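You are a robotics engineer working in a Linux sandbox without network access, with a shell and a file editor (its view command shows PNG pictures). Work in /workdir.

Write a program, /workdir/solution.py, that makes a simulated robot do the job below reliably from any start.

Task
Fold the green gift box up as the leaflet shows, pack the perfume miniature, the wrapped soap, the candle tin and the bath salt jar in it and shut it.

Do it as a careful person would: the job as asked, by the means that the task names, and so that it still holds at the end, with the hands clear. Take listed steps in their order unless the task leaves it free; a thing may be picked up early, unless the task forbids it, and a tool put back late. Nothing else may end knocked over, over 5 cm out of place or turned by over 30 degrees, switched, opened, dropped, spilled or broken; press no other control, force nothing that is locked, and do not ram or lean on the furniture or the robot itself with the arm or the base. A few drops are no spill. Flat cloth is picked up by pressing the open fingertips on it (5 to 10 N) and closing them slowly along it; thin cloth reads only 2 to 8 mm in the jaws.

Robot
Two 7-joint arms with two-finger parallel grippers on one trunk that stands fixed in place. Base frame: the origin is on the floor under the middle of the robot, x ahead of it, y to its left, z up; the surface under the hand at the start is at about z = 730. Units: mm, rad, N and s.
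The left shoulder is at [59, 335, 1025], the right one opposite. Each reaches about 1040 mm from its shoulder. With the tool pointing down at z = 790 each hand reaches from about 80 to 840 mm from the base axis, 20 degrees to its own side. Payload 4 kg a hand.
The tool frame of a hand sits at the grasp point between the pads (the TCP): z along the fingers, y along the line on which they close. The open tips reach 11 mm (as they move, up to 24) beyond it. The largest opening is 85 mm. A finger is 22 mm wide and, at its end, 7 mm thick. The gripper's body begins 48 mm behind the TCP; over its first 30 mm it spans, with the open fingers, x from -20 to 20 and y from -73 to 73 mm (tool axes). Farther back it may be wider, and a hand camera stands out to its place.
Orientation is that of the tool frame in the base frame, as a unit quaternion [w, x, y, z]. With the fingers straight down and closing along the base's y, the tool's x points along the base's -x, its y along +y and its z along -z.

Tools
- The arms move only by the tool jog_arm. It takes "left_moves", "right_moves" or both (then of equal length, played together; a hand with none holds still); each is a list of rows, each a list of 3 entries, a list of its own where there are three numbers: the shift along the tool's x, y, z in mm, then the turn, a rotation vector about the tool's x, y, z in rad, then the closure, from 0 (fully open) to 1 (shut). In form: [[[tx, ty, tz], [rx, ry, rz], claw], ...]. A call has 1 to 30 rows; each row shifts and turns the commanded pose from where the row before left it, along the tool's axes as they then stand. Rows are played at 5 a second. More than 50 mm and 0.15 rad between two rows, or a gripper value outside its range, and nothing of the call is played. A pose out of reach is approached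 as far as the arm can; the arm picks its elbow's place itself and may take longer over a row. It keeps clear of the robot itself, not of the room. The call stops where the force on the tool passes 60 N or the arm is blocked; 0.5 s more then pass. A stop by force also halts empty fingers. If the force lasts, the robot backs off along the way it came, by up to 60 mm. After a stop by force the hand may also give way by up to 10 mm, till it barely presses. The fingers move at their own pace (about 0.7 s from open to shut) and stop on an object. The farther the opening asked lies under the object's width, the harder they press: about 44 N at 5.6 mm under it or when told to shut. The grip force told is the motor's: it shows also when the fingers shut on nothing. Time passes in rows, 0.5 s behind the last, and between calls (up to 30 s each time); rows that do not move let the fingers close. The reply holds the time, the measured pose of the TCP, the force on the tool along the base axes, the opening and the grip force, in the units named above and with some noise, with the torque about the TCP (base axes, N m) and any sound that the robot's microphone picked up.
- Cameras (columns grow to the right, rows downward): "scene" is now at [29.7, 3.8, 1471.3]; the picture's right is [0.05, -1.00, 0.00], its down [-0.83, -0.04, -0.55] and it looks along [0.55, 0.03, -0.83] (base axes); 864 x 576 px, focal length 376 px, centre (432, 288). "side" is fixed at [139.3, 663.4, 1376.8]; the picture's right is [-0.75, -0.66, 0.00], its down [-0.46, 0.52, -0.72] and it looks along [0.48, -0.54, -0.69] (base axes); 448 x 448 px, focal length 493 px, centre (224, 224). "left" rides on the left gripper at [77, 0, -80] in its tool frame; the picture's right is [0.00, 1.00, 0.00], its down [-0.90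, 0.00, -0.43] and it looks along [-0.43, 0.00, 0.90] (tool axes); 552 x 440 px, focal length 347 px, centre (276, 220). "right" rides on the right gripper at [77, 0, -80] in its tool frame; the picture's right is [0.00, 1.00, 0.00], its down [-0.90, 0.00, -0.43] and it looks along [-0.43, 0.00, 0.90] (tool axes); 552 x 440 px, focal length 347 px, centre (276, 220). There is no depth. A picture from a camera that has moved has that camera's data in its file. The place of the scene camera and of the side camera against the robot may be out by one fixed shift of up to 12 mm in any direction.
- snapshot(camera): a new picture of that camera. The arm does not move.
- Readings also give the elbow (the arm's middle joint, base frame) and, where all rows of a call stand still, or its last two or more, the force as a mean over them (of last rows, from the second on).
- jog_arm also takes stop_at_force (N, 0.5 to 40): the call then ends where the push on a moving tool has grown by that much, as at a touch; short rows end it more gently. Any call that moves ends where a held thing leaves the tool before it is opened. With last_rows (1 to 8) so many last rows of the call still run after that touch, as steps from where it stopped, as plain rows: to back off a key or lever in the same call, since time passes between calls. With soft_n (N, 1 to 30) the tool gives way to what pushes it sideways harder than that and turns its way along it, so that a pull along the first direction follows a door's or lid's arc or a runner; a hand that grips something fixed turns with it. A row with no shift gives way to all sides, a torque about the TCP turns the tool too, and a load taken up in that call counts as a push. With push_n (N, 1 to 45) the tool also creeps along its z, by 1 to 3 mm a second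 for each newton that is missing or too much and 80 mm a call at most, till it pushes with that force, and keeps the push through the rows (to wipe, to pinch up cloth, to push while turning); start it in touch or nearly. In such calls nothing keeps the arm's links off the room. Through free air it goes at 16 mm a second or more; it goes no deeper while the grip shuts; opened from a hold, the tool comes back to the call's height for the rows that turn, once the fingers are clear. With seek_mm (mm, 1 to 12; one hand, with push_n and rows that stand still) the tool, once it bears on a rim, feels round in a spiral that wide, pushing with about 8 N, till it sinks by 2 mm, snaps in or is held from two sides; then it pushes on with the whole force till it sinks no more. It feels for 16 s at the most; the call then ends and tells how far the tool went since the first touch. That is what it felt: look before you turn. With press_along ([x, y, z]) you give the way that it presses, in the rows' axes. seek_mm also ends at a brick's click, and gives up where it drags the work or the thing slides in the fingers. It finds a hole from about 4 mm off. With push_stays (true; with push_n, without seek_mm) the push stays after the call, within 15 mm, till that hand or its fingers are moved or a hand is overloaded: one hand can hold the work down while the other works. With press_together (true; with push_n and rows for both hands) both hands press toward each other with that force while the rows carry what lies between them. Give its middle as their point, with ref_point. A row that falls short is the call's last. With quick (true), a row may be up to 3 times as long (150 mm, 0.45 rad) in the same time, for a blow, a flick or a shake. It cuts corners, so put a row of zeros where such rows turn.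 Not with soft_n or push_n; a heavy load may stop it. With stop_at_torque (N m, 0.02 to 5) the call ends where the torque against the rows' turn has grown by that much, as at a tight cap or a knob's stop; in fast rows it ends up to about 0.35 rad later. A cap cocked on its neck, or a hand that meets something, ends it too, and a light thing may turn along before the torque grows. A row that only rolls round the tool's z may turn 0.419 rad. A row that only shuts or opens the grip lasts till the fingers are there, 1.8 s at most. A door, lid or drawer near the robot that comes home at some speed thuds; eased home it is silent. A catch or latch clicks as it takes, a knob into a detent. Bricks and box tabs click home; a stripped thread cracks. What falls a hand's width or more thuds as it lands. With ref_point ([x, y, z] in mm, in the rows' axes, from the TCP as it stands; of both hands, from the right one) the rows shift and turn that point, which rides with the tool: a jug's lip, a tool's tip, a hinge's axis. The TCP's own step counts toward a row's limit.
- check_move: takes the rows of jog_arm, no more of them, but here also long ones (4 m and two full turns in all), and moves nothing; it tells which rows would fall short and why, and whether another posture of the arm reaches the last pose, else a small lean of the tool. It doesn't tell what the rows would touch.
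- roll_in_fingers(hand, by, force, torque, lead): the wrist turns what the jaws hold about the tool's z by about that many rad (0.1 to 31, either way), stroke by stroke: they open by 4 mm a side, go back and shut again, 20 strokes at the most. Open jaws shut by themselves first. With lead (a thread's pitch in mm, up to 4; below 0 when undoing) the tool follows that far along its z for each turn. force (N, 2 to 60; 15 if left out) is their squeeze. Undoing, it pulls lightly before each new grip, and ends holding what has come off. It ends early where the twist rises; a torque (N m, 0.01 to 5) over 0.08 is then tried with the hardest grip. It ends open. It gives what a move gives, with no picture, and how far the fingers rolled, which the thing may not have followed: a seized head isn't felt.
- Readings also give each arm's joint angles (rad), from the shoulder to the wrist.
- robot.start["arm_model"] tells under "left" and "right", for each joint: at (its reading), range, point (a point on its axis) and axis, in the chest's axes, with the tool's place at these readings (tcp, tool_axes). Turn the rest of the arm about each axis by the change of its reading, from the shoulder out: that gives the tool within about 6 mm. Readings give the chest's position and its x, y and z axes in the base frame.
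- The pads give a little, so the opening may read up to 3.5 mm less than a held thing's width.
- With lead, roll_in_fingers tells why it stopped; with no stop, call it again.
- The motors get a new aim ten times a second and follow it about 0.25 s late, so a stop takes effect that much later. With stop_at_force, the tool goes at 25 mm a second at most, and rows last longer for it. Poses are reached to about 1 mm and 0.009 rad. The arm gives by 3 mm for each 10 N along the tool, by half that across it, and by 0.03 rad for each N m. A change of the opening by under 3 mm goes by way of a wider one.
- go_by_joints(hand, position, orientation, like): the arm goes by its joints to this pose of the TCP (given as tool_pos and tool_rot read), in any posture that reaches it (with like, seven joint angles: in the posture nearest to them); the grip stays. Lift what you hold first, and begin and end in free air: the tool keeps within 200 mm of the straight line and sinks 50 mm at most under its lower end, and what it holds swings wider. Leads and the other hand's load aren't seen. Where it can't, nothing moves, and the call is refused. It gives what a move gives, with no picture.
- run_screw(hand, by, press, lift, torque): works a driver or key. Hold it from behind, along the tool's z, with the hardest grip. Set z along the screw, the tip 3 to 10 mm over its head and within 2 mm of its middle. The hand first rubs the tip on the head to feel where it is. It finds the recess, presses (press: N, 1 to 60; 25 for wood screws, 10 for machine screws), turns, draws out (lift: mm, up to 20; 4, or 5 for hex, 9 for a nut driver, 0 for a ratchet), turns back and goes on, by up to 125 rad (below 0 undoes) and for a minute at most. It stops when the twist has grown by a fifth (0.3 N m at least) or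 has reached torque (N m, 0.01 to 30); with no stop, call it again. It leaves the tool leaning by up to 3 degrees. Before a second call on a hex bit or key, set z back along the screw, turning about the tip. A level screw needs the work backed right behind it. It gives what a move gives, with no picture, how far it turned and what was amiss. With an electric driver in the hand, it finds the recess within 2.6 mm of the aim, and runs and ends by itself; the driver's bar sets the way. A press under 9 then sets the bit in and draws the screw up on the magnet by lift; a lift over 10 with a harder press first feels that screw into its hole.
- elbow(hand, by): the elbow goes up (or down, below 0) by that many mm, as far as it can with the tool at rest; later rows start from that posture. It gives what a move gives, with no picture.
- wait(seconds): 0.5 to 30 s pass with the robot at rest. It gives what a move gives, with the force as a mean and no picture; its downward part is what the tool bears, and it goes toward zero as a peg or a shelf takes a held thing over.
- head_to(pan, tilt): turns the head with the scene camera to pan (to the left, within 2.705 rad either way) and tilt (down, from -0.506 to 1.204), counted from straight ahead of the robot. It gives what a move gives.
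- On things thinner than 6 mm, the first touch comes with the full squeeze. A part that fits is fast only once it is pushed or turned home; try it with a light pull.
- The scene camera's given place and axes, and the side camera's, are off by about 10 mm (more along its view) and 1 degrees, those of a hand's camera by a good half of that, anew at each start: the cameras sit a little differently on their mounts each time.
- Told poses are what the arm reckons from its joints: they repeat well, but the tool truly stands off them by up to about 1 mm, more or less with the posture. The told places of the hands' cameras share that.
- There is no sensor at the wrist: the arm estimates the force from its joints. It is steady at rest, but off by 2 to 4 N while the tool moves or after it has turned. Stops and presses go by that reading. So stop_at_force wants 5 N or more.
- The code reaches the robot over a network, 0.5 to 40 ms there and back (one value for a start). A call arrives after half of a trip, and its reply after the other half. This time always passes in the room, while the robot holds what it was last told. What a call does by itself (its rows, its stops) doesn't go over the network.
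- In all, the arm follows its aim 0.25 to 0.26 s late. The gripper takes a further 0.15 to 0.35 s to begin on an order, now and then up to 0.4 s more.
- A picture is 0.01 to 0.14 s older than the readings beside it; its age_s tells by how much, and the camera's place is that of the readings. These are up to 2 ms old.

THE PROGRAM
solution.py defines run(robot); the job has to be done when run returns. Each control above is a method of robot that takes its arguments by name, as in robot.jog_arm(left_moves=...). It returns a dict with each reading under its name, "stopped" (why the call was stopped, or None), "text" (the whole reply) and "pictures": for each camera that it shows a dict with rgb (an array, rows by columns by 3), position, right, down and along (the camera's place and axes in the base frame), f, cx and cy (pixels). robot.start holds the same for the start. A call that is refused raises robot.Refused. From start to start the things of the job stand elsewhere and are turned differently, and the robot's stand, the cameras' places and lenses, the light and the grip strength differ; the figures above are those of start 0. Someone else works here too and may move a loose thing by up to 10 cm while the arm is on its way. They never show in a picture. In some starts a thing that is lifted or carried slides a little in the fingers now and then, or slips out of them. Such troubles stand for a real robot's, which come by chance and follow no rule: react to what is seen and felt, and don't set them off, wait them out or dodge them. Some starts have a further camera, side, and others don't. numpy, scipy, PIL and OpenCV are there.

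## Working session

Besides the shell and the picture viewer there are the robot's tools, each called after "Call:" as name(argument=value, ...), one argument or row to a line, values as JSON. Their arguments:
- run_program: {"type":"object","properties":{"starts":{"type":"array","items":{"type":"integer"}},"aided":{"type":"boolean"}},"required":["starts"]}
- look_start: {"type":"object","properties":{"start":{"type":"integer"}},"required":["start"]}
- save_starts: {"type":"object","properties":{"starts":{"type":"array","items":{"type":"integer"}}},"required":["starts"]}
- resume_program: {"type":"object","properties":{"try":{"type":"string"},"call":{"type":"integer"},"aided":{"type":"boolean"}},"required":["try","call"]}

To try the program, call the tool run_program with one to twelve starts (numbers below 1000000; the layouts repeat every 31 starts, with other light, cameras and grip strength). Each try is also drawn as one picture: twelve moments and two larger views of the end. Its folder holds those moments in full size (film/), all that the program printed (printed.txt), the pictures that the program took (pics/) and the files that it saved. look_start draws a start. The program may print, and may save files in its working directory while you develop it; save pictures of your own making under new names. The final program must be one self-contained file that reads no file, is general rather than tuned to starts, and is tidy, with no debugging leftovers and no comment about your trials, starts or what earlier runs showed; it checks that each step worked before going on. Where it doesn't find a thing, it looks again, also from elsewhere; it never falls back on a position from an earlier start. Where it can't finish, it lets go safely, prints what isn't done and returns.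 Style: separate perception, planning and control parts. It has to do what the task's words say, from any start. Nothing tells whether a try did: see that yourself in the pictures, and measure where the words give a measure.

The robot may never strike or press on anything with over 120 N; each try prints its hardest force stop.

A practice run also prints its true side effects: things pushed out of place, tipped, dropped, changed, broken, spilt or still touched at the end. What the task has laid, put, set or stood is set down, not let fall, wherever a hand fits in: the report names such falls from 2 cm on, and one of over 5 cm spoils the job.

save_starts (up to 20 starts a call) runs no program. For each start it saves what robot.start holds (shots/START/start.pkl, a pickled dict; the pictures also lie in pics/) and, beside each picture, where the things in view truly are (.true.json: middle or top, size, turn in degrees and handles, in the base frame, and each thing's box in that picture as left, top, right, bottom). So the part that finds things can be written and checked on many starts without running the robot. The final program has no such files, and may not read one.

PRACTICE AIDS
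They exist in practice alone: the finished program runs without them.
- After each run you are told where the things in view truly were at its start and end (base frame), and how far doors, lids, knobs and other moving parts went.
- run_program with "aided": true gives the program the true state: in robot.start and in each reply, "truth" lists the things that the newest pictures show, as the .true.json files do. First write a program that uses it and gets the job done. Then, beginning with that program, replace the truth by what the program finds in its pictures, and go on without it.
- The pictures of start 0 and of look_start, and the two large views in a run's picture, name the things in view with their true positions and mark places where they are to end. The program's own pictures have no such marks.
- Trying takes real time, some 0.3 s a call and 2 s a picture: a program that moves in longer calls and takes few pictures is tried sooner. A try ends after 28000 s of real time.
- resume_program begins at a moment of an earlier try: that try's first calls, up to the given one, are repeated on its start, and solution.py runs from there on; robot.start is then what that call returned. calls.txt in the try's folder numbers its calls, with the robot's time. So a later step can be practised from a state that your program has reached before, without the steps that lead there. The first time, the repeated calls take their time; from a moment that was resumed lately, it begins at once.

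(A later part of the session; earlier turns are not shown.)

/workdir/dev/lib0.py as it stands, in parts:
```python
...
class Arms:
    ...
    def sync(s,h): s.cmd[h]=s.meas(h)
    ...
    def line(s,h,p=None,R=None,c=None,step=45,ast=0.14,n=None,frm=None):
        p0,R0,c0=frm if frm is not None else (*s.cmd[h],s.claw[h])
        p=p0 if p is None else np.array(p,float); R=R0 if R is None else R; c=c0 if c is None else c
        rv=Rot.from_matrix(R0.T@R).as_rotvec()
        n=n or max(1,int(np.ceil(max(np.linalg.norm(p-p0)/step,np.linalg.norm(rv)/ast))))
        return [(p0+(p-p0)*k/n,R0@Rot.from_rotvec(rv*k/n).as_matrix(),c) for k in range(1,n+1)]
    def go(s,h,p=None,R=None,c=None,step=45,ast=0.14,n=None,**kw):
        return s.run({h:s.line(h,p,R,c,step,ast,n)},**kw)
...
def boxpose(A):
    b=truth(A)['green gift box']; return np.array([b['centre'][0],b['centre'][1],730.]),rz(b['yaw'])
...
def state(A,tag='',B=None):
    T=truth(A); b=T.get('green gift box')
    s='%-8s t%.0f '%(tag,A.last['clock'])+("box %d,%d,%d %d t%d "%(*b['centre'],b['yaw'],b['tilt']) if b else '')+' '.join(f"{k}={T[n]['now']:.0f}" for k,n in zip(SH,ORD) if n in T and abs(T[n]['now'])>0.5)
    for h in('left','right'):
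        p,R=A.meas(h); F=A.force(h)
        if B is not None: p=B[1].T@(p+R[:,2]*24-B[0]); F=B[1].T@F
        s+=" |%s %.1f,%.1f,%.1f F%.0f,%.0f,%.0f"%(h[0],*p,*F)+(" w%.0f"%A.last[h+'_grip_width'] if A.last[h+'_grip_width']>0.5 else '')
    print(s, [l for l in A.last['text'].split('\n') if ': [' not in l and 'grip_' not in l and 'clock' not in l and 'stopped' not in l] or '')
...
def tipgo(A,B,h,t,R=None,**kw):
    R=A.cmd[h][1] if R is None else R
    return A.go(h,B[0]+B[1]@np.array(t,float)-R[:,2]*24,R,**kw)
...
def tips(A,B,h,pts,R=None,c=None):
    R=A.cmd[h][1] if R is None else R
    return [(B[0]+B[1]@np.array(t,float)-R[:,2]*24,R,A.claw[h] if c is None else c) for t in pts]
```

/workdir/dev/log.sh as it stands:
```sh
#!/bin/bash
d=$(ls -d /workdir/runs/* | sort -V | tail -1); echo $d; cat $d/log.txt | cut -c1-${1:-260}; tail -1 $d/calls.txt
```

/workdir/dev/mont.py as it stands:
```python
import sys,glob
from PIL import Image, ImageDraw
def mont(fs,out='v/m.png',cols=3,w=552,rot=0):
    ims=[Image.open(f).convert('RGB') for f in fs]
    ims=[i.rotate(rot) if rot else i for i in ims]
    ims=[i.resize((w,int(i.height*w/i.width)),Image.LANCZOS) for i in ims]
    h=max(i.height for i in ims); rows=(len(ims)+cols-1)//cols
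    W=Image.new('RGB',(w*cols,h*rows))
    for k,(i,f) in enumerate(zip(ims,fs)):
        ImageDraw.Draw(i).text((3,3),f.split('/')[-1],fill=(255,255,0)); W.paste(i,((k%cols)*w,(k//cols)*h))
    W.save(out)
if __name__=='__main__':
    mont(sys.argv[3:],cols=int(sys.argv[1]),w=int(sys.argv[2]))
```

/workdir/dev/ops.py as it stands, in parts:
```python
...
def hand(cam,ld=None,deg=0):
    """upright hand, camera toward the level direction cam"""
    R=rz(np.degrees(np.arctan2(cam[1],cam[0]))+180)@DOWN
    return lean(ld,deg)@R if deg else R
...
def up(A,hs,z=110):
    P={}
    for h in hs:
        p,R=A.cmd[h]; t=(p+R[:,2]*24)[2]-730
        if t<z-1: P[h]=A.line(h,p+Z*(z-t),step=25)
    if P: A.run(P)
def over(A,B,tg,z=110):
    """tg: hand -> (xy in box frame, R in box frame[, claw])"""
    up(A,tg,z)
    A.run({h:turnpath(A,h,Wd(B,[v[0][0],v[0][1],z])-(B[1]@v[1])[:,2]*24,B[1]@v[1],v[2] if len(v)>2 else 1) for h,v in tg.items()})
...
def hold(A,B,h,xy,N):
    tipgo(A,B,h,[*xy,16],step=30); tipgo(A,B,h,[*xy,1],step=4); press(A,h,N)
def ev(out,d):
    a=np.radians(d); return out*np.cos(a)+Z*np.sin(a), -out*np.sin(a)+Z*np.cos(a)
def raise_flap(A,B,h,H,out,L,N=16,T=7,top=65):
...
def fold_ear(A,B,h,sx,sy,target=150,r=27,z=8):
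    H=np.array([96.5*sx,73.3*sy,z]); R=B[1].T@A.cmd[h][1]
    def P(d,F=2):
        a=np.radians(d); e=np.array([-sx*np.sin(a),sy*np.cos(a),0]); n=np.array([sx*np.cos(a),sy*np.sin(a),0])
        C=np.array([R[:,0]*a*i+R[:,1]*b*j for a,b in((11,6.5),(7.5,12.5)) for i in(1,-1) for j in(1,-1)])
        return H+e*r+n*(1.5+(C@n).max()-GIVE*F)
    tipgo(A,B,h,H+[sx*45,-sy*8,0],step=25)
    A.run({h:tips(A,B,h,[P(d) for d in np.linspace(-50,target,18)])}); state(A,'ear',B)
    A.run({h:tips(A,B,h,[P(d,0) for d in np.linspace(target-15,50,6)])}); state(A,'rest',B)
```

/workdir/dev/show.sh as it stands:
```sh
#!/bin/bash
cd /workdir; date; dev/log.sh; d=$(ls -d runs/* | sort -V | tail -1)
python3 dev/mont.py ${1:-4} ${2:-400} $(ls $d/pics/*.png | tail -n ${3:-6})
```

```bash
cd /workdir && cat >> dev/ops.py <<'EOF'
def crease(A,B,h,H,out,r,target=150,T=20,secs=4):
    H=np.array([*H,1.5]); out=np.array([*out,0.]); o=out*10.6
    def P(d,T):
        e,t=ev(out,d); return H+o+e*r-t*1.5+t*GIVE*T
    A.run({h:tips(A,B,h,[P(d,np.interp(d,[80,135,target],[4,7,T])) for d in np.linspace(80,target,8)])})
    A.last=A.r.wait(seconds=secs); state(A,'held',B)
    A.run({h:tips(A,B,h,[P(d,0) for d in np.linspace(target-10,70,5)]+[H+o+out*20+Z*r])}); state(A,'rest',B)
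def lift_chain(A,B,h,x=0,N=9,T=3):
    H=np.array([x,-76.5,0]); out=np.array([0,-1.,0]); o=out*10.6; L=81.5
    tipgo(A,B,h,H+o+out*(L+8)+Z*8,step=30); tipgo(A,B,h,H+o+out*(L+8)-Z*0.5,step=3)
    tipgo(A,B,h,H+o+out*(L-GIVE*N)-Z*0.5,step=4); state(A,'in',B)
    pts=[]
    for d in np.linspace(0,60,19)[1:]:
        e,t=ev(out,d); pts.append(H+o+e*(L-GIVE*N)+t*GIVE*T*np.interp(d,[0,14,25,40],[0,.57,.86,1]))
    A.run({h:tips(A,B,h,pts)}); state(A,'arc',B)
EOF
sed -i 's/np.linspace(-50,target,18)/np.linspace(-65,target,19)/' dev/ops.py
cat > dev/e10.py <<'EOF'
def run(robot):
    A=Arms(robot); A.claw={'left':1,'right':1}
    A.last=robot.wait(seconds=0.5); B=boxpose(A)
    crease(A,B,'right',(96.5,0),(1,0),27)
    p,R=A.cmd['left']; A.go('left',p+Z*45); A.last=robot.wait(seconds=0.5); A.sync('left')
    over(A,B,{'left':((-130,0),hand([-1,0])),'right':((5,0),hand([1,0],[1,0],28))})
    hold(A,B,'right',(5,0),30); B=boxpose(A)
    tipgo(A,B,'left',[-130,0,28],step=25)
    crease(A,B,'left',(-96.5,0),(-1,0),27)
    over(A,B,{'left':((-145,65),hand([-1,0])),'right':((40,0),hand([1,0],[1,0],20))})
    hold(A,B,'right',(40,0),20); fold_ear(A,boxpose(A),'left',-1,1,z=10)
    over(A,B,{'right':((145,65),hand([1,0])),'left':((-40,40),hand([-1,0],[-1,0],25))})
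    hold(A,B,'left',(-40,40),20); fold_ear(A,boxpose(A),'right',1,1,z=10)
    over(A,B,{'right':((145,-65),hand([1,0]))},z=55); fold_ear(A,boxpose(A),'right',1,-1,z=10)
    over(A,B,{'right':((-145,-65),hand([1,0])),'left':((-10,170),hand([-1,0],[-1,0.5],15))})
    hold(A,B,'left',(-10,170),20); fold_ear(A,boxpose(A),'right',-1,-1,z=10)
    over(A,B,{'left':((-20,50),hand([-0.5,1],[-0.5,1],25)),'right':((0,-175),hand([0,1]))})
    hold(A,B,'left',(-20,50),30); state(A,'ready',B)
    robot.snapshot(camera='side')
EOF
cat dev/lib0.py dev/ops.py dev/e10.py > solution.py
```

```text
(no output)
```

Call:
resume_program(
  try="runs/015_start22",
  call=46,
  aided=true,
)

```text
start 22: the program ran to its end; ended at 198 s after 57 calls; force stops 0; side effects: coffret is still touched; picture: runs/021_start22/film.png
truly, at the start (base frame, mm): green gift box middle [383.0, 244.0, 731.0], turned -58.0 degrees; perfume miniature middle [448.0, -196.0, 749.0], turned 75.0 degrees; green gift box inside top [384.0, 245.0, 733.0], turned -58.0 degrees; wrapped soap middle [470.0, -114.0, 749.0], turned 79.0 degrees; candle tin middle [544.0, -222.0, 750.0], turned 75.0 degrees; bath salt jar middle [566.0, -141.0, 751.0], turned 75.0 degrees; goods board middle [505.0, -168.0, 734.0], turned 75.0 degrees; green gift box lid middle [541.0, 342.0, 731.0], turned to 0.0 degrees (shut 90.0, open 0.0); green gift box right lid wing middle [599.0, 254.0, 731.0], turned to 0.0 degrees (shut 90.0, open 0.0); green gift box back wall middle [464.0, 295.0, 731.0], turned to -0.0 degrees (shut 90.0, open 0.0); green gift box right back ear middle [525.0, 196.0, 731.0], turned to 0.0 degrees (shut 90.0, open 0.0); green gift box lid flap middle [614.0, 388.0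, 731.0], turned to 0.0 degrees (shut 90.0, open 0.0); green gift box left lid wing middle [487.0, 434.0, 731.0], turned to 0.0 degrees (shut 90.0, open 0.0); green gift box left back ear middle [403.0, 392.0, 731.0], turned to 0.0 degrees (shut 90.0, open 0.0); green gift box right side middle [444.0, 146.0, 731.0], turned to 0.0 degrees (shut 90.0, open 0.0); gift box leaflet middle [848.0, 229.0, 863.0], turned -90.0 degrees
truly, at the end (base frame, mm): green gift box middle [409.0, 171.0, 731.0], turned -77.0 degrees; perfume miniature middle [448.0, -196.0, 749.0], turned 75.0 degrees; green gift box inside top [410.0, 171.0, 733.0], turned -77.0 degrees; wrapped soap middle [470.0, -114.0, 749.0], turned 79.0 degrees; candle tin middle [544.0, -222.0, 750.0], turned 75.0 degrees; bath salt jar middle [566.0, -141.0, 751.0], turned 75.0 degrees; green gift box back wall middle [502.0, 193.0, 731.0], turned to 0.2 degrees (shut 90.0, open 0.0); green gift box left back ear middle [467.0, 262.0, 750.0], turned to 78.1 degrees (shut 90.0, open 0.0); green gift box left side middle [386.0, 264.0, 751.0], turned to 91.5 degrees (shut 90.0, open 0.0); green gift box right back ear middle [503.0, 115.0, 751.0], turned to 75.3 degrees (shut 90.0, open 0.0); green gift box right side middle [431.0, 76.0, 751.0], turned to 86.7 degrees (shut 90.0, open 0.0); green gift box inner wall middle [272.0, 138.0, 732.0], turned to 0.1 degrees (shut 90.0, open 0.0); green gift box lid middle [590.0, 214.0, 732.0], turned to -0.0 degrees (shut 90.0, open 0.0); green gift box left front ear middle [305.0, 226.0, 750.0], turned to 50.0 degrees (shut 90.0, open 0.0); green gift box front wall middle [315.0, 148.0, 732.0], turned to -0.0 degrees (shut 90.0, open 0.0); green gift box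 wall top middle [294.0, 143.0, 732.0], turned to 0.7 degrees (shut 90.0, open 0.0)
truly, parts that move: green gift box lid turns from 90 (shut) to 0 (open) degrees: 0 at the start, -0.1 to 0.1 on the way, -0 at the end; green gift box right lid wing turns from 90 (shut) to 0 (open) degrees: 0 at the start, 0 to 0.2 on the way, 0.2 at the end; green gift box back wall turns from 90 (shut) to 0 (open) degrees: -0 at the start, -0.1 to 0.3 on the way, 0.2 at the end; green gift box right back ear turns from 90 (shut) to 0 (open) degrees: 0 at the start, -74.4 to 150.8 on the way, 75.3 at the end; green gift box lid flap turns from 90 (shut) to 0 (open) degrees: 0 at the start, 0 to 0.7 on the way, 0.7 at the end; green gift box left lid wing turns from 90 (shut) to 0 (open) degrees: 0 at the start, 0 to 0.4 on the way, 0.4 at the end; green gift box left back ear turns from 90 (shut) to 0 (open) degrees: 0 at the start, -77.6 to 156.2 on the way, 78.1 at the end; green gift box right side turns from 90 (shut) to 0 (open) degrees: 0 at the start, 0 to 159.2 on the way, 86.7 at the end
```

```bash
/workdir/dev/log.sh
```

```text
/workdir/runs/021_start22
held     t109 box 400,163,731 -74 t0 Ls=79 Rs=159 Lfe=-29 Rfe=-74 Lbe=-29 Rbe=-74 WT=1 |l -7.2,3.8,7.4 F-2,-1,42 |r 82.6,0.9,12.3 F7,-2,9 
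rest     t110 box 400,163,731 -74 t0 Ls=79 Rs=93 Lfe=-29 Rfe=-40 Lbe=-29 Rbe=-40 WT=1 |l -7.2,3.8,7.4 F-3,-1,44 |r 127.9,0.2,29.5 F-2,2,-2 
held     t129 box 399,164,731 -74 t0 Ls=160 Rs=93 Lfe=-78 Rfe=-40 Lbe=-78 Rbe=-40 WT=1 |l -82.0,0.1,11.6 F-12,-2,18 |r 6.5,2.4,7.9 F2,-2,28 
rest     t131 box 399,164,731 -74 t0 Ls=93 Rs=93 Lfe=-42 Rfe=-40 Lbe=-42 Rbe=-40 WT=1 |l -126.3,-0.1,28.7 F-1,1,1 |r 6.4,2.5,7.9 F3,-3,29 
ear      t145 box 399,163,731 -75 t0 Ls=88 Rs=92 Lfe=-42 Rfe=-40 Lbe=156 Rbe=-40 WT=1 |l -72.1,55.7,10.5 F0,1,-0 |r 39.8,1.8,6.5 F1,0,20 
rest     t147 box 399,163,731 -75 t0 Ls=87 Rs=92 Rfe=-40 Lbe=78 Rbe=-40 WT=1 |l -86.6,102.3,10.2 F-1,2,0 |r 39.8,1.8,6.5 F1,-0,19 
ear      t159 box 398,162,731 -75 t0 Ls=87 Rs=87 Lfe=-42 Rfe=-40 Lbe=78 Rbe=151 |l -42.3,39.9,7.1 F0,-1,21 |r 71.7,57.6,11.4 F-2,3,-2 
rest     t161 box 398,162,731 -75 t0 Ls=87 Rs=86 Lfe=-42 Lbe=78 Rbe=76 |l -42.3,39.9,7.1 F0,-2,21 |r 87.2,104.2,11.2 F-1,1,-1 
ear      t171 box 399,163,731 -75 t0 Ls=87 Rs=88 Lfe=-42 Rfe=152 Lbe=78 Rbe=76 WT=1 |l -42.9,40.4,7.1 F-2,-0,21 |r 72.5,-54.8,10.9 F-2,2,-3 
rest     t172 box 399,163,731 -75 t0 Ls=87 Rs=87 Lfe=-42 Rfe=79 Lbe=78 Rbe=76 WT=1 |l -42.9,40.4,7.1 F-2,-1,20 |r 87.6,-101.7,10.8 F-3,2,-2 
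ear      t188 box 413,171,731 -77 t0 Ls=93 Lfe=95 Lbe=78 WT=1 Fl=1 |l -14.5,177.6,5.2 F-1,7,16 |r -74.9,-66.8,10.9 F-4,-12,3 
rest     t189 box 412,171,732 -77 t0 Ls=92 Lfe=50 Lbe=78 WT=1 Fl=1 |l -14.7,177.0,5.1 F-1,7,16 |r -85.1,-101.8,11.1 F-2,2,-1 
ready    t198 box 409,171,731 -77 t0 Ls=92 Rs=87 Lfe=50 Lbe=78 Rbe=75 WT=1 |l -20.1,50.0,6.7 F-0,-1,30 |r 1.1,-174.2,111.2 F-2,2,-2 
103 198.2 s snapshot
```

```bash
cd /workdir && python3 - <<'EOF'
s=open('dev/ops.py').read()
s=s.replace("return H+e*r+n*(1.5+(C@n).max()-GIVE*F)","return H+e*r+n*(1.5+(C@n).max()-GIVE*F)+Z*np.interp(d,[20,110],[0,6])")
open('dev/ops.py','w').write(s)
EOF
cat > dev/e11.py <<'EOF'
def run(robot):
    A=Arms(robot); A.claw={'left':1,'right':1}
    A.last=robot.wait(seconds=0.5); B=boxpose(A); h='right'
    over(A,B,{'right':((-145,-65),hand([1,0]))}); fold_ear(A,boxpose(A),'right',-1,-1,z=10)
    over(A,B,{'right':((0,-175),hand([0,1]))}); B=boxpose(A)
    lift_chain(A,B,h); x=0
    # push the front wall upright, then the inner wall over
    pts=[[x,y-10.6,z] for y,z in ((-108,68),(-98,66),(-88,65),(-78,64))]
    A.run({h:tips(A,B,h,pts)}); state(A,'up',B)
    def P(b,d=28,T=6):
        b=np.radians(b); e=np.array([0,np.sin(b),np.cos(b)]); t=np.array([0,np.cos(b),-np.sin(b)])
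        piv=np.array([x,-76.5+7*np.sin(b/2),39.5+7*np.cos(b/2)])
        return piv+e*d+t*(GIVE*T-1.5)+np.array([0,np.interp(np.degrees(b),[75,105],[-10.6,10.6]),0])
    for b0 in range(30,180,15):
        A.run({h:tips(A,B,h,[P(b) for b in np.linspace(b0,b0+15,4)[1:]])}); state(A,'b%d'%(b0+15),B)
        if b0 in(75,135): robot.snapshot(camera='side'); robot.snapshot(camera='right')
    for k in range(3):
        A.go(h,A.cmd[h][0]+B[1]@np.array([0,-3,-1.]),n=2); state(A,'push',B)
    robot.snapshot(camera='side'); robot.snapshot(camera='right')
    tipgo(A,B,h,[x,-40,14],step=6); state(A,'off',B)
    robot.snapshot(camera='side'); robot.snapshot(camera='right')
EOF
cat dev/lib0.py dev/ops.py dev/e11.py > solution.py
```

```text
(no output)
```

Call:
resume_program(
  try="runs/021_start22",
  call=103,
  aided=true,
)

```text
start 22: the program ran to its end; ended at 242 s after 34 calls; force stops 0; side effects: coffret is still touched; coffret inner is still touched; picture: runs/022_start22/film.png
truly, at the start (base frame, mm): green gift box middle [383.0, 244.0, 731.0], turned -58.0 degrees; perfume miniature middle [448.0, -196.0, 749.0], turned 75.0 degrees; green gift box inside top [384.0, 245.0, 733.0], turned -58.0 degrees; wrapped soap middle [470.0, -114.0, 749.0], turned 79.0 degrees; candle tin middle [544.0, -222.0, 750.0], turned 75.0 degrees; bath salt jar middle [566.0, -141.0, 751.0], turned 75.0 degrees; goods board middle [505.0, -168.0, 734.0], turned 75.0 degrees; green gift box lid middle [541.0, 342.0, 731.0], turned to 0.0 degrees (shut 90.0, open 0.0); green gift box right lid wing middle [599.0, 254.0, 731.0], turned to 0.0 degrees (shut 90.0, open 0.0); green gift box back wall middle [464.0, 295.0, 731.0], turned to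 -0.0 degrees (shut 90.0, open 0.0); green gift box right back ear middle [525.0, 196.0, 731.0], turned to 0.0 degrees (shut 90.0, open 0.0); green gift box lid flap middle [614.0, 388.0, 731.0], turned to 0.0 degrees (shut 90.0, open 0.0); green gift box left lid wing middle [487.0, 434.0, 731.0], turned to 0.0 degrees (shut 90.0, open 0.0); green gift box left back ear middle [403.0, 392.0, 731.0], turned to 0.0 degrees (shut 90.0, open 0.0); green gift box right side middle [444.0, 146.0, 731.0], turned to 0.0 degrees (shut 90.0, open 0.0); gift box leaflet middle [848.0, 229.0, 863.0], turned -90.0 degrees
truly, at the end (base frame, mm): green gift box middle [407.0, 170.0, 731.0], turned -76.0 degrees; perfume miniature middle [448.0, -196.0, 749.0], turned 75.0 degrees; green gift box inside top [408.0, 170.0, 733.0], turned -76.0 degrees; wrapped soap middle [470.0, -114.0, 749.0], turned 79.0 degrees; candle tin middle [544.0, -222.0, 750.0], turned 75.0 degrees; bath salt jar middle [566.0, -141.0, 751.0], turned 75.0 degrees; green gift box inner wall middle [347.0, 156.0, 754.0], turned to 60.7 degrees (shut 90.0, open 0.0); green gift box wall top middle [334.0, 152.0, 770.0], turned to 88.7 degrees (shut 90.0, open 0.0); green gift box front wall middle [331.0, 152.0, 751.0], turned to 87.4 degrees (shut 90.0, open 0.0); green gift box back wall middle [500.0, 192.0, 731.0], turned to 0.3 degrees (shut 90.0, open 0.0); green gift box left back ear middle [464.0, 262.0, 751.0], turned to 78.0 degrees (shut 90.0, open 0.0); green gift box right front ear middle [352.0, 81.0, 751.0], turned to 89.3 degrees (shut 90.0, open 0.0); green gift box left side middle [384.0, 264.0, 751.0], turned to 88.9 degrees (shut 90.0, open 0.0); green gift box right back ear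 middle [501.0, 115.0, 751.0], turned to 75.3 degrees (shut 90.0, open 0.0); green gift box right side middle [429.0, 76.0, 751.0], turned to 89.0 degrees (shut 90.0, open 0.0); green gift box lid middle [588.0, 214.0, 732.0], turned to -0.1 degrees (shut 90.0, open 0.0)
truly, parts that move: green gift box lid turns from 90 (shut) to 0 (open) degrees: 0 at the start, -0.1 to 0.1 on the way, -0.1 at the end; green gift box right lid wing turns from 90 (shut) to 0 (open) degrees: 0 at the start, 0 to 0.2 on the way, 0.2 at the end; green gift box back wall turns from 90 (shut) to 0 (open) degrees: -0 at the start, -0.1 to 0.3 on the way, 0.3 at the end; green gift box right back ear turns from 90 (shut) to 0 (open) degrees: 0 at the start, -74.4 to 150.8 on the way, 75.3 at the end; green gift box lid flap turns from 90 (shut) to 0 (open) degrees: 0 at the start, 0 to 0.7 on the way, 0.7 at the end; green gift box left lid wing turns from 90 (shut) to 0 (open) degrees: 0 at the start, 0 to 0.4 on the way, 0.4 at the end; green gift box left back ear turns from 90 (shut) to 0 (open) degrees: 0 at the start, -77.6 to 156.2 on the way, 78 at the end; green gift box right side turns from 90 (shut) to 0 (open) degrees: 0 at the start, 0 to 159.2 on the way, 89 at the end
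```

```bash
/workdir/dev/show.sh 4 400 8
```

```text
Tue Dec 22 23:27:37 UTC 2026
/workdir/runs/022_start22
ear      t209 box 409,171,731 -77 t0 Ls=85 Rs=87 Lfe=151 Lbe=78 Rbe=75 WT=1 |l -18.2,37.7,6.7 F-1,-3,30 |r -72.0,-56.8,15.9 F-1,2,-2 
rest     t212 box 409,171,731 -77 t0 Ls=84 Rs=87 Lfe=80 Lbe=78 Rbe=75 WT=1 |l -18.1,37.8,6.7 F-2,-2,30 |r -85.5,-103.0,11.4 F-1,1,-1 
in       t220 box 409,171,731 -76 t0 Ls=84 Rs=87 Lfe=80 Rfe=79 Lbe=78 Rbe=75 |l -18.2,37.9,6.7 F-1,-2,29 |r -0.8,-168.3,0.2 F-2,-6,3 
arc      t224 box 409,171,731 -76 t0 Ls=84 Rs=84 Lfe=82 Rfe=82 Lbe=78 Rbe=75 FW=52 WT=11 IW=10 |l -18.3,38.3,6.7 F-2,-1,29 |r -0.7,-125.1,67.2 F-1,-3,0 
up       t226 box 409,171,731 -76 t0 Ls=84 Rs=84 Lfe=89 Rfe=89 Lbe=78 Rbe=75 FW=86 WT=6 IW=5 |l -18.3,38.3,6.7 F-1,-1,28 |r -0.4,-88.6,64.4 F-2,-0,-0 
b45      t227 box 409,171,731 -76 t0 Ls=83 Rs=84 Lfe=109 Rfe=113 Lbe=78 Rbe=75 FW=92 WT=28 IW=12 |l -18.1,38.3,6.7 F-1,-1,28 |r -1.1,-66.2,64.7 F-2,-5,-1 
b60      t228 box 409,171,731 -76 t0 Ls=83 Rs=84 Lfe=109 Rfe=113 Lbe=78 Rbe=75 FW=92 WT=43 IW=12 |l -18.0,38.3,6.7 F-0,-1,28 |r -1.3,-60.6,59.2 F-3,-2,1 
b75      t229 box 409,171,731 -76 t0 Ls=83 Rs=84 Lfe=109 Rfe=113 Lbe=78 Rbe=75 FW=92 WT=57 IW=12 |l -18.0,38.3,6.7 F-0,-1,28 |r -1.3,-56.6,52.6 F-2,-2,2 
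b90      t230 box 409,171,731 -76 t0 Ls=83 Rs=84 Lfe=107 Rfe=109 Lbe=78 Rbe=75 FW=92 WT=69 IW=15 |l -18.0,38.4,6.7 F-1,-1,28 |r -1.6,-45.0,45.9 F-2,-2,3 
b105     t231 box 409,171,731 -76 t0 Ls=84 Rs=84 Lfe=107 Rfe=107 Lbe=78 Rbe=75 FW=92 WT=69 IW=20 |l -18.1,38.5,6.8 F-1,0,27 |r -2.7,-35.9,42.8 F-1,-6,10 
b120     t232 box 409,171,731 -76 t0 Ls=84 Rs=84 Lfe=106 Rfe=106 Lbe=78 Rbe=75 FW=92 WT=66 IW=30 |l -18.0,38.5,6.8 F-1,2,32 |r -3.1,-35.0,40.5 F-0,-2,15 
b135     t234 box 409,171,731 -76 t0 Ls=85 Rs=85 Lfe=102 Rfe=102 Lbe=78 Rbe=75 FW=91 WT=53 IW=60 |l -18.0,38.5,6.8 F-0,-0,27 |r -3.4,-36.5,35.1 F-0,1,18 
b150     t235 box 409,171,731 -76 t0 Ls=88 Rs=88 Lfe=89 Rfe=89 Lbe=78 Rbe=75 FW=87 WT=85 IW=56 |l -18.2,38.5,6.8 F-2,0,30 |r -1.6,-41.8,22.7 F-1,3,7 
b165     t236 box 409,171,731 -76 t0 Ls=89 Rs=89 Lfe=89 Rfe=89 Lbe=78 Rbe=75 FW=88 WT=91 IW=68 |l -18.1,38.4,6.7 F-1,-1,29 |r -1.5,-48.1,16.2 F-4,7,1 
b180     t237 box 409,171,731 -76 t0 Ls=89 Rs=89 Lfe=89 Rfe=89 Lbe=78 Rbe=75 FW=88 WT=91 IW=68 |l -18.1,38.3,6.7 F-0,-1,29 |r -1.5,-48.7,16.2 F-4,14,0 
push     t238 box 409,171,731 -76 t0 Ls=89 Rs=89 Lfe=89 Rfe=89 Lbe=78 Rbe=75 FW=88 WT=91 IW=69 |l -18.0,37.9,6.7 F-0,-2,30 |r -1.4,-49.2,16.3 F-5,17,1 
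push     t239 box 408,170,731 -76 t0 Ls=89 Rs=89 Lfe=89 Rfe=89 Lbe=78 Rbe=75 FW=88 WT=90 IW=69 |l -17.8,37.0,6.8 F-1,-3,28 |r -1.1,-50.3,16.3 F-5,18,3 
push     t240 box 407,170,731 -76 t0 Ls=89 Rs=89 Lfe=89 Rfe=89 Lbe=78 Rbe=75 FW=88 WT=90 IW=71 |l -17.9,35.6,6.7 F-0,-5,31 |r -1.1,-51.9,16.3 F-3,20,3 
off      t242 box 407,170,731 -76 t0 Ls=89 Rs=89 Lfe=89 Rfe=89 Lbe=78 Rbe=75 FW=87 WT=89 IW=61 |l -17.8,35.6,7.0 F-1,1,29 |r -1.6,-44.0,14.1 F-1,-9,1 
137 241.6 s snapshot
```

View /workdir/v/m.png

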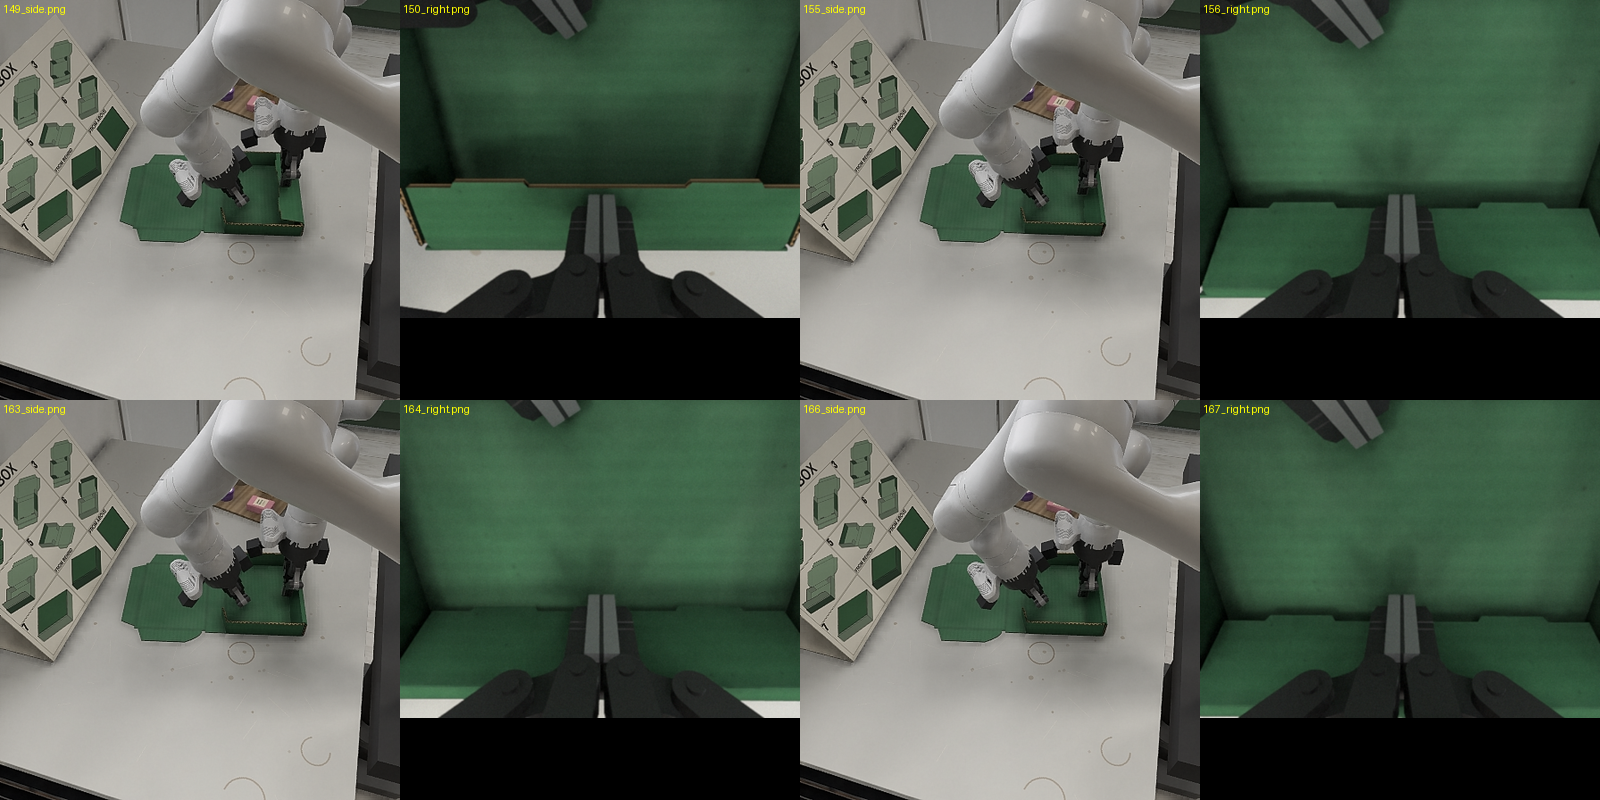

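```bash
cd /workdir && cat > dev/e12.py <<'EOF'
def run(robot):
    A=Arms(robot); A.claw={'left':1,'right':1}
    A.last=robot.wait(seconds=0.5); B=boxpose(A); h='right'; x=0
    p,R=A.cmd[h]; A.cmd[h]=(p+B[1]@np.array([1.6,4.0,0]),R)
    for y,z in((-46,14),(-50,15),(-53,17),(-56,19),(-59,21),(-62,22),(-65,22),(-66,19),(-66,16),(-66,13),(-66,10)):
        tipgo(A,B,h,[x,y,z],n=2); state(A,'%d,%d'%(y,z),B)
    robot.snapshot(camera='right')
    tipgo(A,B,h,[x,-40,18],step=6); state(A,'off',B)
    robot.snapshot(camera='side'); robot.snapshot(camera='right')
EOF
cat dev/lib0.py dev/ops.py dev/e12.py > solution.py
```

```text
(no output)
```

Call:
resume_program(
  try="runs/022_start22",
  call=137,
  aided=true,
)

```text
start 22: the program ran to its end; ended at 255 s after 16 calls; force stops 0; side effects: coffret is still touched; coffret inner is still touched; picture: runs/023_start22/film.png
truly, at the start (base frame, mm): green gift box middle [383.0, 244.0, 731.0], turned -58.0 degrees; perfume miniature middle [448.0, -196.0, 749.0], turned 75.0 degrees; green gift box inside top [384.0, 245.0, 733.0], turned -58.0 degrees; wrapped soap middle [470.0, -114.0, 749.0], turned 79.0 degrees; candle tin middle [544.0, -222.0, 750.0], turned 75.0 degrees; bath salt jar middle [566.0, -141.0, 751.0], turned 75.0 degrees; goods board middle [505.0, -168.0, 734.0], turned 75.0 degrees; green gift box lid middle [541.0, 342.0, 731.0], turned to 0.0 degrees (shut 90.0, open 0.0); green gift box right lid wing middle [599.0, 254.0, 731.0], turned to 0.0 degrees (shut 90.0, open 0.0); green gift box back wall middle [464.0, 295.0, 731.0], turned to -0.0 degrees (shut 90.0, open 0.0); green gift box right back ear middle [525.0, 196.0, 731.0], turned to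 0.0 degrees (shut 90.0, open 0.0); green gift box lid flap middle [614.0, 388.0, 731.0], turned to 0.0 degrees (shut 90.0, open 0.0); green gift box left lid wing middle [487.0, 434.0, 731.0], turned to 0.0 degrees (shut 90.0, open 0.0); green gift box left back ear middle [403.0, 392.0, 731.0], turned to 0.0 degrees (shut 90.0, open 0.0); green gift box right side middle [444.0, 146.0, 731.0], turned to 0.0 degrees (shut 90.0, open 0.0); gift box leaflet middle [848.0, 229.0, 863.0], turned -90.0 degrees
truly, at the end (base frame, mm): green gift box middle [405.0, 170.0, 731.0], turned -77.0 degrees; perfume miniature middle [448.0, -196.0, 749.0], turned 75.0 degrees; green gift box inside top [407.0, 170.0, 733.0], turned -77.0 degrees; wrapped soap middle [470.0, -114.0, 749.0], turned 79.0 degrees; candle tin middle [544.0, -222.0, 750.0], turned 75.0 degrees; bath salt jar middle [566.0, -141.0, 751.0], turned 75.0 degrees; green gift box inner wall middle [345.0, 156.0, 754.0], turned to 64.7 degrees (shut 90.0, open 0.0); green gift box wall top middle [333.0, 153.0, 770.0], turned to 86.5 degrees (shut 90.0, open 0.0); green gift box front wall middle [330.0, 152.0, 751.0], turned to 87.3 degrees (shut 90.0, open 0.0); green gift box back wall middle [499.0, 192.0, 731.0], turned to 0.3 degrees (shut 90.0, open 0.0); green gift box left back ear middle [464.0, 261.0, 751.0], turned to 78.0 degrees (shut 90.0, open 0.0); green gift box left front ear middle [317.0, 224.0, 751.0], turned to 89.3 degrees (shut 90.0, open 0.0); green gift box right front ear middle [351.0, 82.0, 751.0], turned to 89.3 degrees (shut 90.0, open 0.0); green gift box left side middle [383.0, 264.0, 751.0], turned to 88.9 degrees (shut 90.0, open 0.0); green gift box right back ear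 middle [500.0, 114.0, 751.0], turned to 75.3 degrees (shut 90.0, open 0.0); green gift box right side middle [428.0, 76.0, 751.0], turned to 89.0 degrees (shut 90.0, open 0.0)
truly, parts that move: green gift box lid turns from 90 (shut) to 0 (open) degrees: 0 at the start, -0.2 to 0 on the way, -0.2 at the end; green gift box right lid wing turns from 90 (shut) to 0 (open) degrees: 0 at the start, 0 to 0 on the way, 0 at the end; green gift box back wall turns from 90 (shut) to 0 (open) degrees: -0 at the start, -0 to 0.3 on the way, 0.3 at the end; green gift box right back ear turns from 90 (shut) to 0 (open) degrees: 0 at the start, 0 to 75.3 on the way, 75.3 at the end; green gift box lid flap turns from 90 (shut) to 0 (open) degrees: 0 at the start, 0 to 0 on the way, 0 at the end; green gift box left lid wing turns from 90 (shut) to 0 (open) degrees: 0 at the start, 0 to 0.4 on the way, 0.4 at the end; green gift box left back ear turns from 90 (shut) to 0 (open) degrees: 0 at the start, 0 to 78.1 on the way, 78 at the end; green gift box right side turns from 90 (shut) to 0 (open) degrees: 0 at the start, 0 to 89 on the way, 89 at the end
```

```bash
/workdir/dev/show.sh 3 450 3
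```

```text
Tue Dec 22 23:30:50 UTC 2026
/workdir/runs/023_start22
-46,14   t244 box 407,170,731 -76 t0 Ls=89 Rs=89 Lfe=89 Rfe=89 Lbe=78 Rbe=75 FW=88 WT=89 IW=65 |l -18.0,38.3,6.9 F-1,-2,30 |r -1.0,-44.9,15.0 F-0,2,1 
-50,15   t245 box 407,170,731 -76 t0 Ls=89 Rs=89 Lfe=89 Rfe=89 Lbe=78 Rbe=75 FW=88 WT=89 IW=70 |l -17.9,38.3,6.9 F-1,-4,30 |r -0.3,-47.7,15.3 F-2,7,-2 
-53,17   t246 box 407,170,731 -76 t0 Ls=89 Rs=89 Lfe=89 Rfe=89 Lbe=78 Rbe=75 FW=88 WT=89 IW=72 |l -17.9,38.3,6.9 F-0,-4,30 |r -0.0,-49.4,16.6 F-4,10,-3 
-56,19   t247 box 407,170,731 -76 t0 Ls=89 Rs=89 Lfe=89 Rfe=89 Lbe=78 Rbe=75 FW=88 WT=89 IW=72 |l -17.9,38.3,6.9 F0,-4,30 |r 0.6,-50.7,18.9 F-4,11,-3 
-59,21   t248 box 407,170,731 -76 t0 Ls=89 Rs=89 Lfe=89 Rfe=89 Lbe=78 Rbe=75 FW=88 WT=89 IW=72 |l -17.9,38.3,6.9 F-0,-4,30 |r 0.8,-51.7,21.1 F-2,13,-3 
-62,22   t249 box 407,170,731 -76 t0 Ls=89 Rs=89 Lfe=89 Rfe=89 Lbe=78 Rbe=75 FW=88 WT=88 IW=73 |l -18.0,38.0,6.9 F-1,-4,30 |r 0.9,-52.4,22.6 F-2,16,-3 
-65,22   t250 box 406,170,731 -77 t0 Ls=89 Rs=89 Lfe=89 Rfe=89 Lbe=78 Rbe=75 FW=88 WT=88 IW=74 |l -17.8,37.4,6.8 F-1,-5,30 |r 0.6,-53.3,22.8 F-3,19,-3 
-66,19   t251 box 406,170,731 -77 t0 Ls=89 Rs=89 Lfe=89 Rfe=89 Lbe=78 Rbe=75 FW=88 WT=87 IW=75 |l -17.8,37.1,6.8 F-1,-6,31 |r 0.5,-53.6,22.8 F-2,19,2 
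-66,16   t252 box 406,170,731 -77 t0 Ls=89 Rs=89 Lfe=89 Rfe=89 Lbe=78 Rbe=75 FW=88 WT=87 IW=75 |l -17.8,37.1,6.8 F-1,-6,31 |r 0.4,-53.8,22.8 F0,15,7 
-66,13   t253 box 405,170,731 -77 t0 Ls=89 Rs=89 Lfe=89 Rfe=89 Lbe=78 Rbe=75 FW=88 WT=87 IW=75 |l -17.8,37.1,6.8 F-1,-6,31 |r 0.4,-53.9,22.8 F2,15,12 
-66,10   t254 box 405,170,731 -77 t0 Ls=89 Rs=89 Lfe=89 Rfe=89 Lbe=78 Rbe=75 FW=88 WT=87 IW=75 |l -17.9,37.0,6.8 F-1,-6,31 |r 0.1,-53.5,21.6 F3,15,14 
off      t255 box 405,170,731 -77 t0 Ls=89 Rs=89 Lfe=89 Rfe=89 Lbe=78 Rbe=75 FW=87 WT=86 IW=65 |l -17.9,37.1,7.1 F-0,-2,30 |r -1.3,-45.2,16.0 F1,-4,-0 
153 255.3 s snapshot
```

View /workdir/v/m.png

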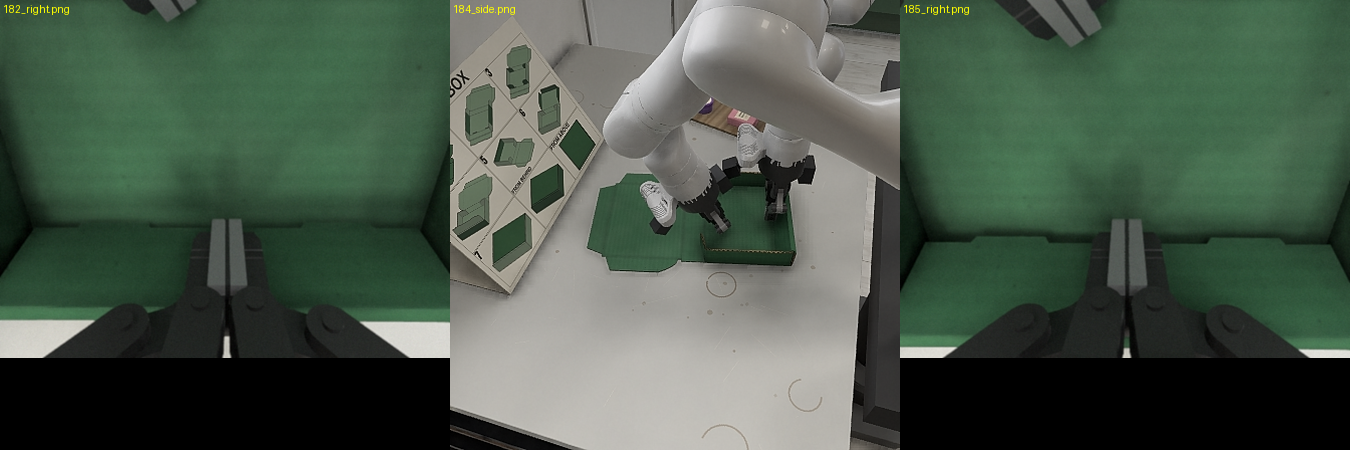

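```bash
cd /workdir && cat > dev/e12.py <<'EOF'
def run(robot):
    A=Arms(robot); A.claw={'left':1,'right':1}
    A.last=robot.wait(seconds=0.5); B=boxpose(A); h='right'; x=0
    p,R=A.cmd[h]; A.cmd[h]=(p+B[1]@np.array([1.6,4.0,0]),R)
    A.go('left',A.cmd['left'][0]-Z*8,step=4)
    tipgo(A,B,h,[x,-41,9],n=2); tipgo(A,B,h,[x,-41,4],n=2); state(A,'low',B); l0=A.cmd['left'][0]
    for y in range(-46,-84,-4):
        z=np.interp(-y,[46,70],[4,11]); ff=np.interp(-y,[50,80],[0,10])
        A.run({h:tips(A,B,h,[[x,y,z]]*2),'left':A.line('left',l0+B[1]@np.array([0,ff,0]),n=2)}); state(A,'%d,%d'%(y,z),B)
        if 'click' in A.last['text']: break
    robot.snapshot(camera='right')
    A.run({h:tips(A,B,h,[[x,-55,8],[x,-45,8],[x,-35,12]]),'left':A.line('left',l0,n=2)}); state(A,'off',B)
    robot.snapshot(camera='side'); robot.snapshot(camera='right')
EOF
cat dev/lib0.py dev/ops.py dev/e12.py > solution.py
```

```text
(no output)
```

Call:
resume_program(
  try="runs/022_start22",
  call=137,
  aided=true,
)

```text
start 22: the program ran to its end; ended at 256 s after 18 calls; force stops 0; side effects: coffret is still touched; picture: runs/024_start22/film.png
truly, at the start (base frame, mm): green gift box middle [383.0, 244.0, 731.0], turned -58.0 degrees; perfume miniature middle [448.0, -196.0, 749.0], turned 75.0 degrees; green gift box inside top [384.0, 245.0, 733.0], turned -58.0 degrees; wrapped soap middle [470.0, -114.0, 749.0], turned 79.0 degrees; candle tin middle [544.0, -222.0, 750.0], turned 75.0 degrees; bath salt jar middle [566.0, -141.0, 751.0], turned 75.0 degrees; goods board middle [505.0, -168.0, 734.0], turned 75.0 degrees; green gift box lid middle [541.0, 342.0, 731.0], turned to 0.0 degrees (shut 90.0, open 0.0); green gift box right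 lid wing middle [599.0, 254.0, 731.0], turned to 0.0 degrees (shut 90.0, open 0.0); green gift box back wall middle [464.0, 295.0, 731.0], turned to -0.0 degrees (shut 90.0, open 0.0); green gift box right back ear middle [525.0, 196.0, 731.0], turned to 0.0 degrees (shut 90.0, open 0.0); green gift box lid flap middle [614.0, 388.0, 731.0], turned to 0.0 degrees (shut 90.0, open 0.0); green gift box left lid wing middle [487.0, 434.0, 731.0], turned to 0.0 degrees (shut 90.0, open 0.0); green gift box left back ear middle [403.0, 392.0, 731.0], turned to 0.0 degrees (shut 90.0, open 0.0); green gift box right side middle [444.0, 146.0, 731.0], turned to 0.0 degrees (shut 90.0, open 0.0); gift box leaflet middle [848.0, 229.0, 863.0], turned -90.0 degrees
truly, at the end (base frame, mm): green gift box middle [406.0, 170.0, 731.0], turned -77.0 degrees; perfume miniature middle [448.0, -196.0, 749.0], turned 75.0 degrees; green gift box inside top [408.0, 170.0, 733.0], turned -77.0 degrees; wrapped soap middle [470.0, -114.0, 749.0], turned 79.0 degrees; candle tin middle [544.0, -222.0, 750.0], turned 75.0 degrees; bath salt jar middle [566.0, -141.0, 751.0], turned 75.0 degrees; green gift box inner wall middle [339.0, 154.0, 753.0], turned to 103.8 degrees (shut 90.0, open 0.0); green gift box wall top middle [335.0, 153.0, 770.0], turned to 74.7 degrees (shut 90.0, open 0.0); green gift box front wall middle [332.0, 152.0, 751.0], turned to 89.5 degrees (shut 90.0, open 0.0); green gift box back wall middle [500.0, 192.0, 731.0], turned to 0.4 degrees (shut 90.0, open 0.0); green gift box left back ear middle [465.0, 261.0, 751.0], turned to 78.0 degrees (shut 90.0, open 0.0); green gift box left front ear middle [318.0, 224.0, 751.0], turned to 89.5 degrees (shut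 90.0, open 0.0); green gift box left side middle [384.0, 264.0, 751.0], turned to 88.9 degrees (shut 90.0, open 0.0); green gift box right back ear middle [501.0, 114.0, 751.0], turned to 75.3 degrees (shut 90.0, open 0.0); green gift box right side middle [429.0, 76.0, 751.0], turned to 89.0 degrees (shut 90.0, open 0.0); green gift box lid middle [588.0, 213.0, 732.0], turned to -0.2 degrees (shut 90.0, open 0.0)
truly, parts that move: green gift box lid turns from 90 (shut) to 0 (open) degrees: 0 at the start, -0.2 to 0 on the way, -0.2 at the end; green gift box right lid wing turns from 90 (shut) to 0 (open) degrees: 0 at the start, 0 to 0 on the way, 0 at the end; green gift box back wall turns from 90 (shut) to 0 (open) degrees: -0 at the start, -0 to 0.4 on the way, 0.4 at the end; green gift box right back ear turns from 90 (shut) to 0 (open) degrees: 0 at the start, 0 to 75.3 on the way, 75.3 at the end; green gift box lid flap turns from 90 (shut) to 0 (open) degrees: 0 at the start, 0 to 0 on the way, 0 at the end; green gift box left lid wing turns from 90 (shut) to 0 (open) degrees: 0 at the start, 0 to 0 on the way, 0 at the end; green gift box left back ear turns from 90 (shut) to 0 (open) degrees: 0 at the start, 0 to 78 on the way, 78 at the end; green gift box right side turns from 90 (shut) to 0 (open) degrees: 0 at the start, 0 to 89 on the way, 89 at the end
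```

```bash
/workdir/dev/show.sh 3 450 3
```

```text
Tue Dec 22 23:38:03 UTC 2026
/workdir/runs/024_start22
low      t246 box 407,170,731 -76 t0 Ls=89 Rs=89 Lfe=89 Lbe=78 Rbe=75 FW=87 WT=88 IW=62 |l -17.8,38.6,6.8 F-4,-2,47 |r -3.3,-40.1,11.7 F1,-6,9 
-46,4    t246 box 407,170,731 -76 t0 Ls=89 Rs=89 Lfe=89 Lbe=78 Rbe=75 FW=88 WT=88 IW=66 |l -17.9,38.7,6.7 F-2,-3,46 |r -2.2,-42.9,10.5 F-2,1,6 
-50,5    t247 box 407,170,731 -76 t0 Ls=89 Rs=89 Lfe=89 Lbe=78 Rbe=75 FW=88 WT=89 IW=70 |l -17.8,38.6,6.7 F-2,-2,47 |r -1.3,-45.3,9.6 F-4,2,3 
-54,6    t248 box 407,170,731 -76 t0 Ls=89 Rs=89 Lfe=89 Lbe=78 Rbe=75 FW=88 WT=89 IW=71 |l -17.7,38.6,6.6 F-3,-6,49 |r -0.6,-46.6,9.6 F-3,9,0 
-58,7    t249 box 407,170,731 -76 t0 Ls=89 Rs=89 Lfe=89 Lbe=78 Rbe=75 FW=88 WT=88 IW=73 |l -17.7,38.6,6.6 F-4,-8,50 |r -0.3,-47.3,10.2 F-4,15,-2 
-62,8    t250 box 407,170,731 -76 t0 Ls=89 Rs=89 Lfe=89 Lbe=78 Rbe=75 FW=88 WT=83 IW=81 |l -17.8,38.6,6.7 F-4,-11,47 |r 0.5,-49.3,12.2 F-4,17,-4 
-66,9    t251 box 407,170,731 -76 t0 Ls=89 Rs=89 Lfe=89 Lbe=78 Rbe=75 FW=88 WT=78 IW=90 |l -17.8,38.5,6.7 F-4,-12,48 |r 1.1,-51.7,13.2 F-4,20,-5 
-70,11   t252 box 407,170,731 -76 t0 Ls=89 Rs=89 Lfe=89 Lbe=78 Rbe=75 FW=89 WT=72 IW=100 |l -17.8,38.5,6.7 F-3,-14,49 |r 1.4,-54.2,14.0 F-3,22,-6 
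-74,11   t253 box 406,170,731 -77 t0 Ls=89 Rs=89 Lfe=90 Lbe=78 Rbe=75 FW=90 WT=70 IW=109 |l -17.6,38.1,6.8 F-3,-16,49 |r 1.2,-57.9,15.3 F-4,23,-4 
-78,11   t254 box 406,170,731 -77 t0 Ls=89 Rs=89 Lfe=90 Lbe=78 Rbe=75 FW=90 WT=71 IW=109 |l -17.6,38.1,6.9 F-5,-19,50 |r 1.2,-57.9,15.4 F-4,29,-7 
-82,11   t255 box 406,170,731 -77 t0 Ls=89 Rs=89 Lfe=90 Lbe=78 Rbe=75 FW=90 WT=71 IW=109 |l -17.5,38.0,6.9 F-5,-21,49 |r 1.2,-58.0,15.4 F-6,34,-8 
off      t256 box 406,170,731 -77 t0 Ls=89 Rs=89 Lfe=90 Lbe=78 Rbe=75 FW=90 WT=75 IW=104 |l -17.4,38.2,7.0 F-2,0,43 |r 0.6,-42.6,9.7 F2,-12,-2 
155 256.0 s snapshot
```

```bash
cd /workdir && cat > dev/e13.py <<'EOF'
def resync(A,h,dz=45):
    A.go(h,A.cmd[h][0]+Z*dz,step=15); A.last=A.r.wait(seconds=0.5); A.sync(h)
def fold(A,w,H,out,L,N,T,secs,target=150):
    raise_flap(A,boxpose(A),w,H,out,L,N,T); B=boxpose(A)
    H3=np.array([*H,1.5]); o3=np.array([*out,0.]); r=L*0.7
    tipgo(A,B,w,H3+o3*(L+15.6)+Z*5,step=12)
    A.run({w:tips(A,B,w,[H3+o3*(10.6+L*np.cos(np.radians(d))-GIVE*T)+Z*(5+(r-5)*(d-25)/65) for d in np.linspace(25,80,8)])}); state(A,'80',B)
    crease(A,B,w,H,out,r,target=target,T=14,secs=secs)
def run(robot):
    A=Arms(robot); A.claw={'left':1,'right':1}
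    A.last=robot.wait(seconds=0.5); B=boxpose(A); h='right'
    A.go(h,A.cmd[h][0]+B[1]@np.array([0,8,0])); resync(A,h)
    tipgo(A,B,h,[0,-73,50],step=20)
    for z in (42,36,30,25):
        tipgo(A,B,h,[0,-73,z],step=4); state(A,'top',B)
    resync(A,'left'); B=boxpose(A)
    over(A,B,{'right':((140,196),hand([1,0])),'left':((-5,196),hand([-1,0],[-1,0],28))})
    hold(A,B,'left',(-5,196),38); fold(A,'right',(92,196),(1,0),31,16,7,2)
    B=boxpose(A)
    over(A,B,{'left':((-140,196),hand([-1,0])),'right':((5,196),hand([1,0],[1,-0.4],28))})
    hold(A,B,'right',(5,196),38); fold(A,'left',(-92,196),(-1,0),31,16,7,2)
    B=boxpose(A)
    over(A,B,{'left':((0,305),hand([0,1])),'right':((0,165),hand([0,-1],[0.3,-1],28))})
    hold(A,B,'right',(0,165),40); fold(A,'left',(0,257.7),(0,1),30,18,8,2)
    up(A,['left','right']); state(A,'end',B)
    robot.snapshot(camera='side'); robot.snapshot(camera='left')
EOF
cat dev/lib0.py dev/ops.py dev/e13.py > solution.py
```

```text
(no output)
```

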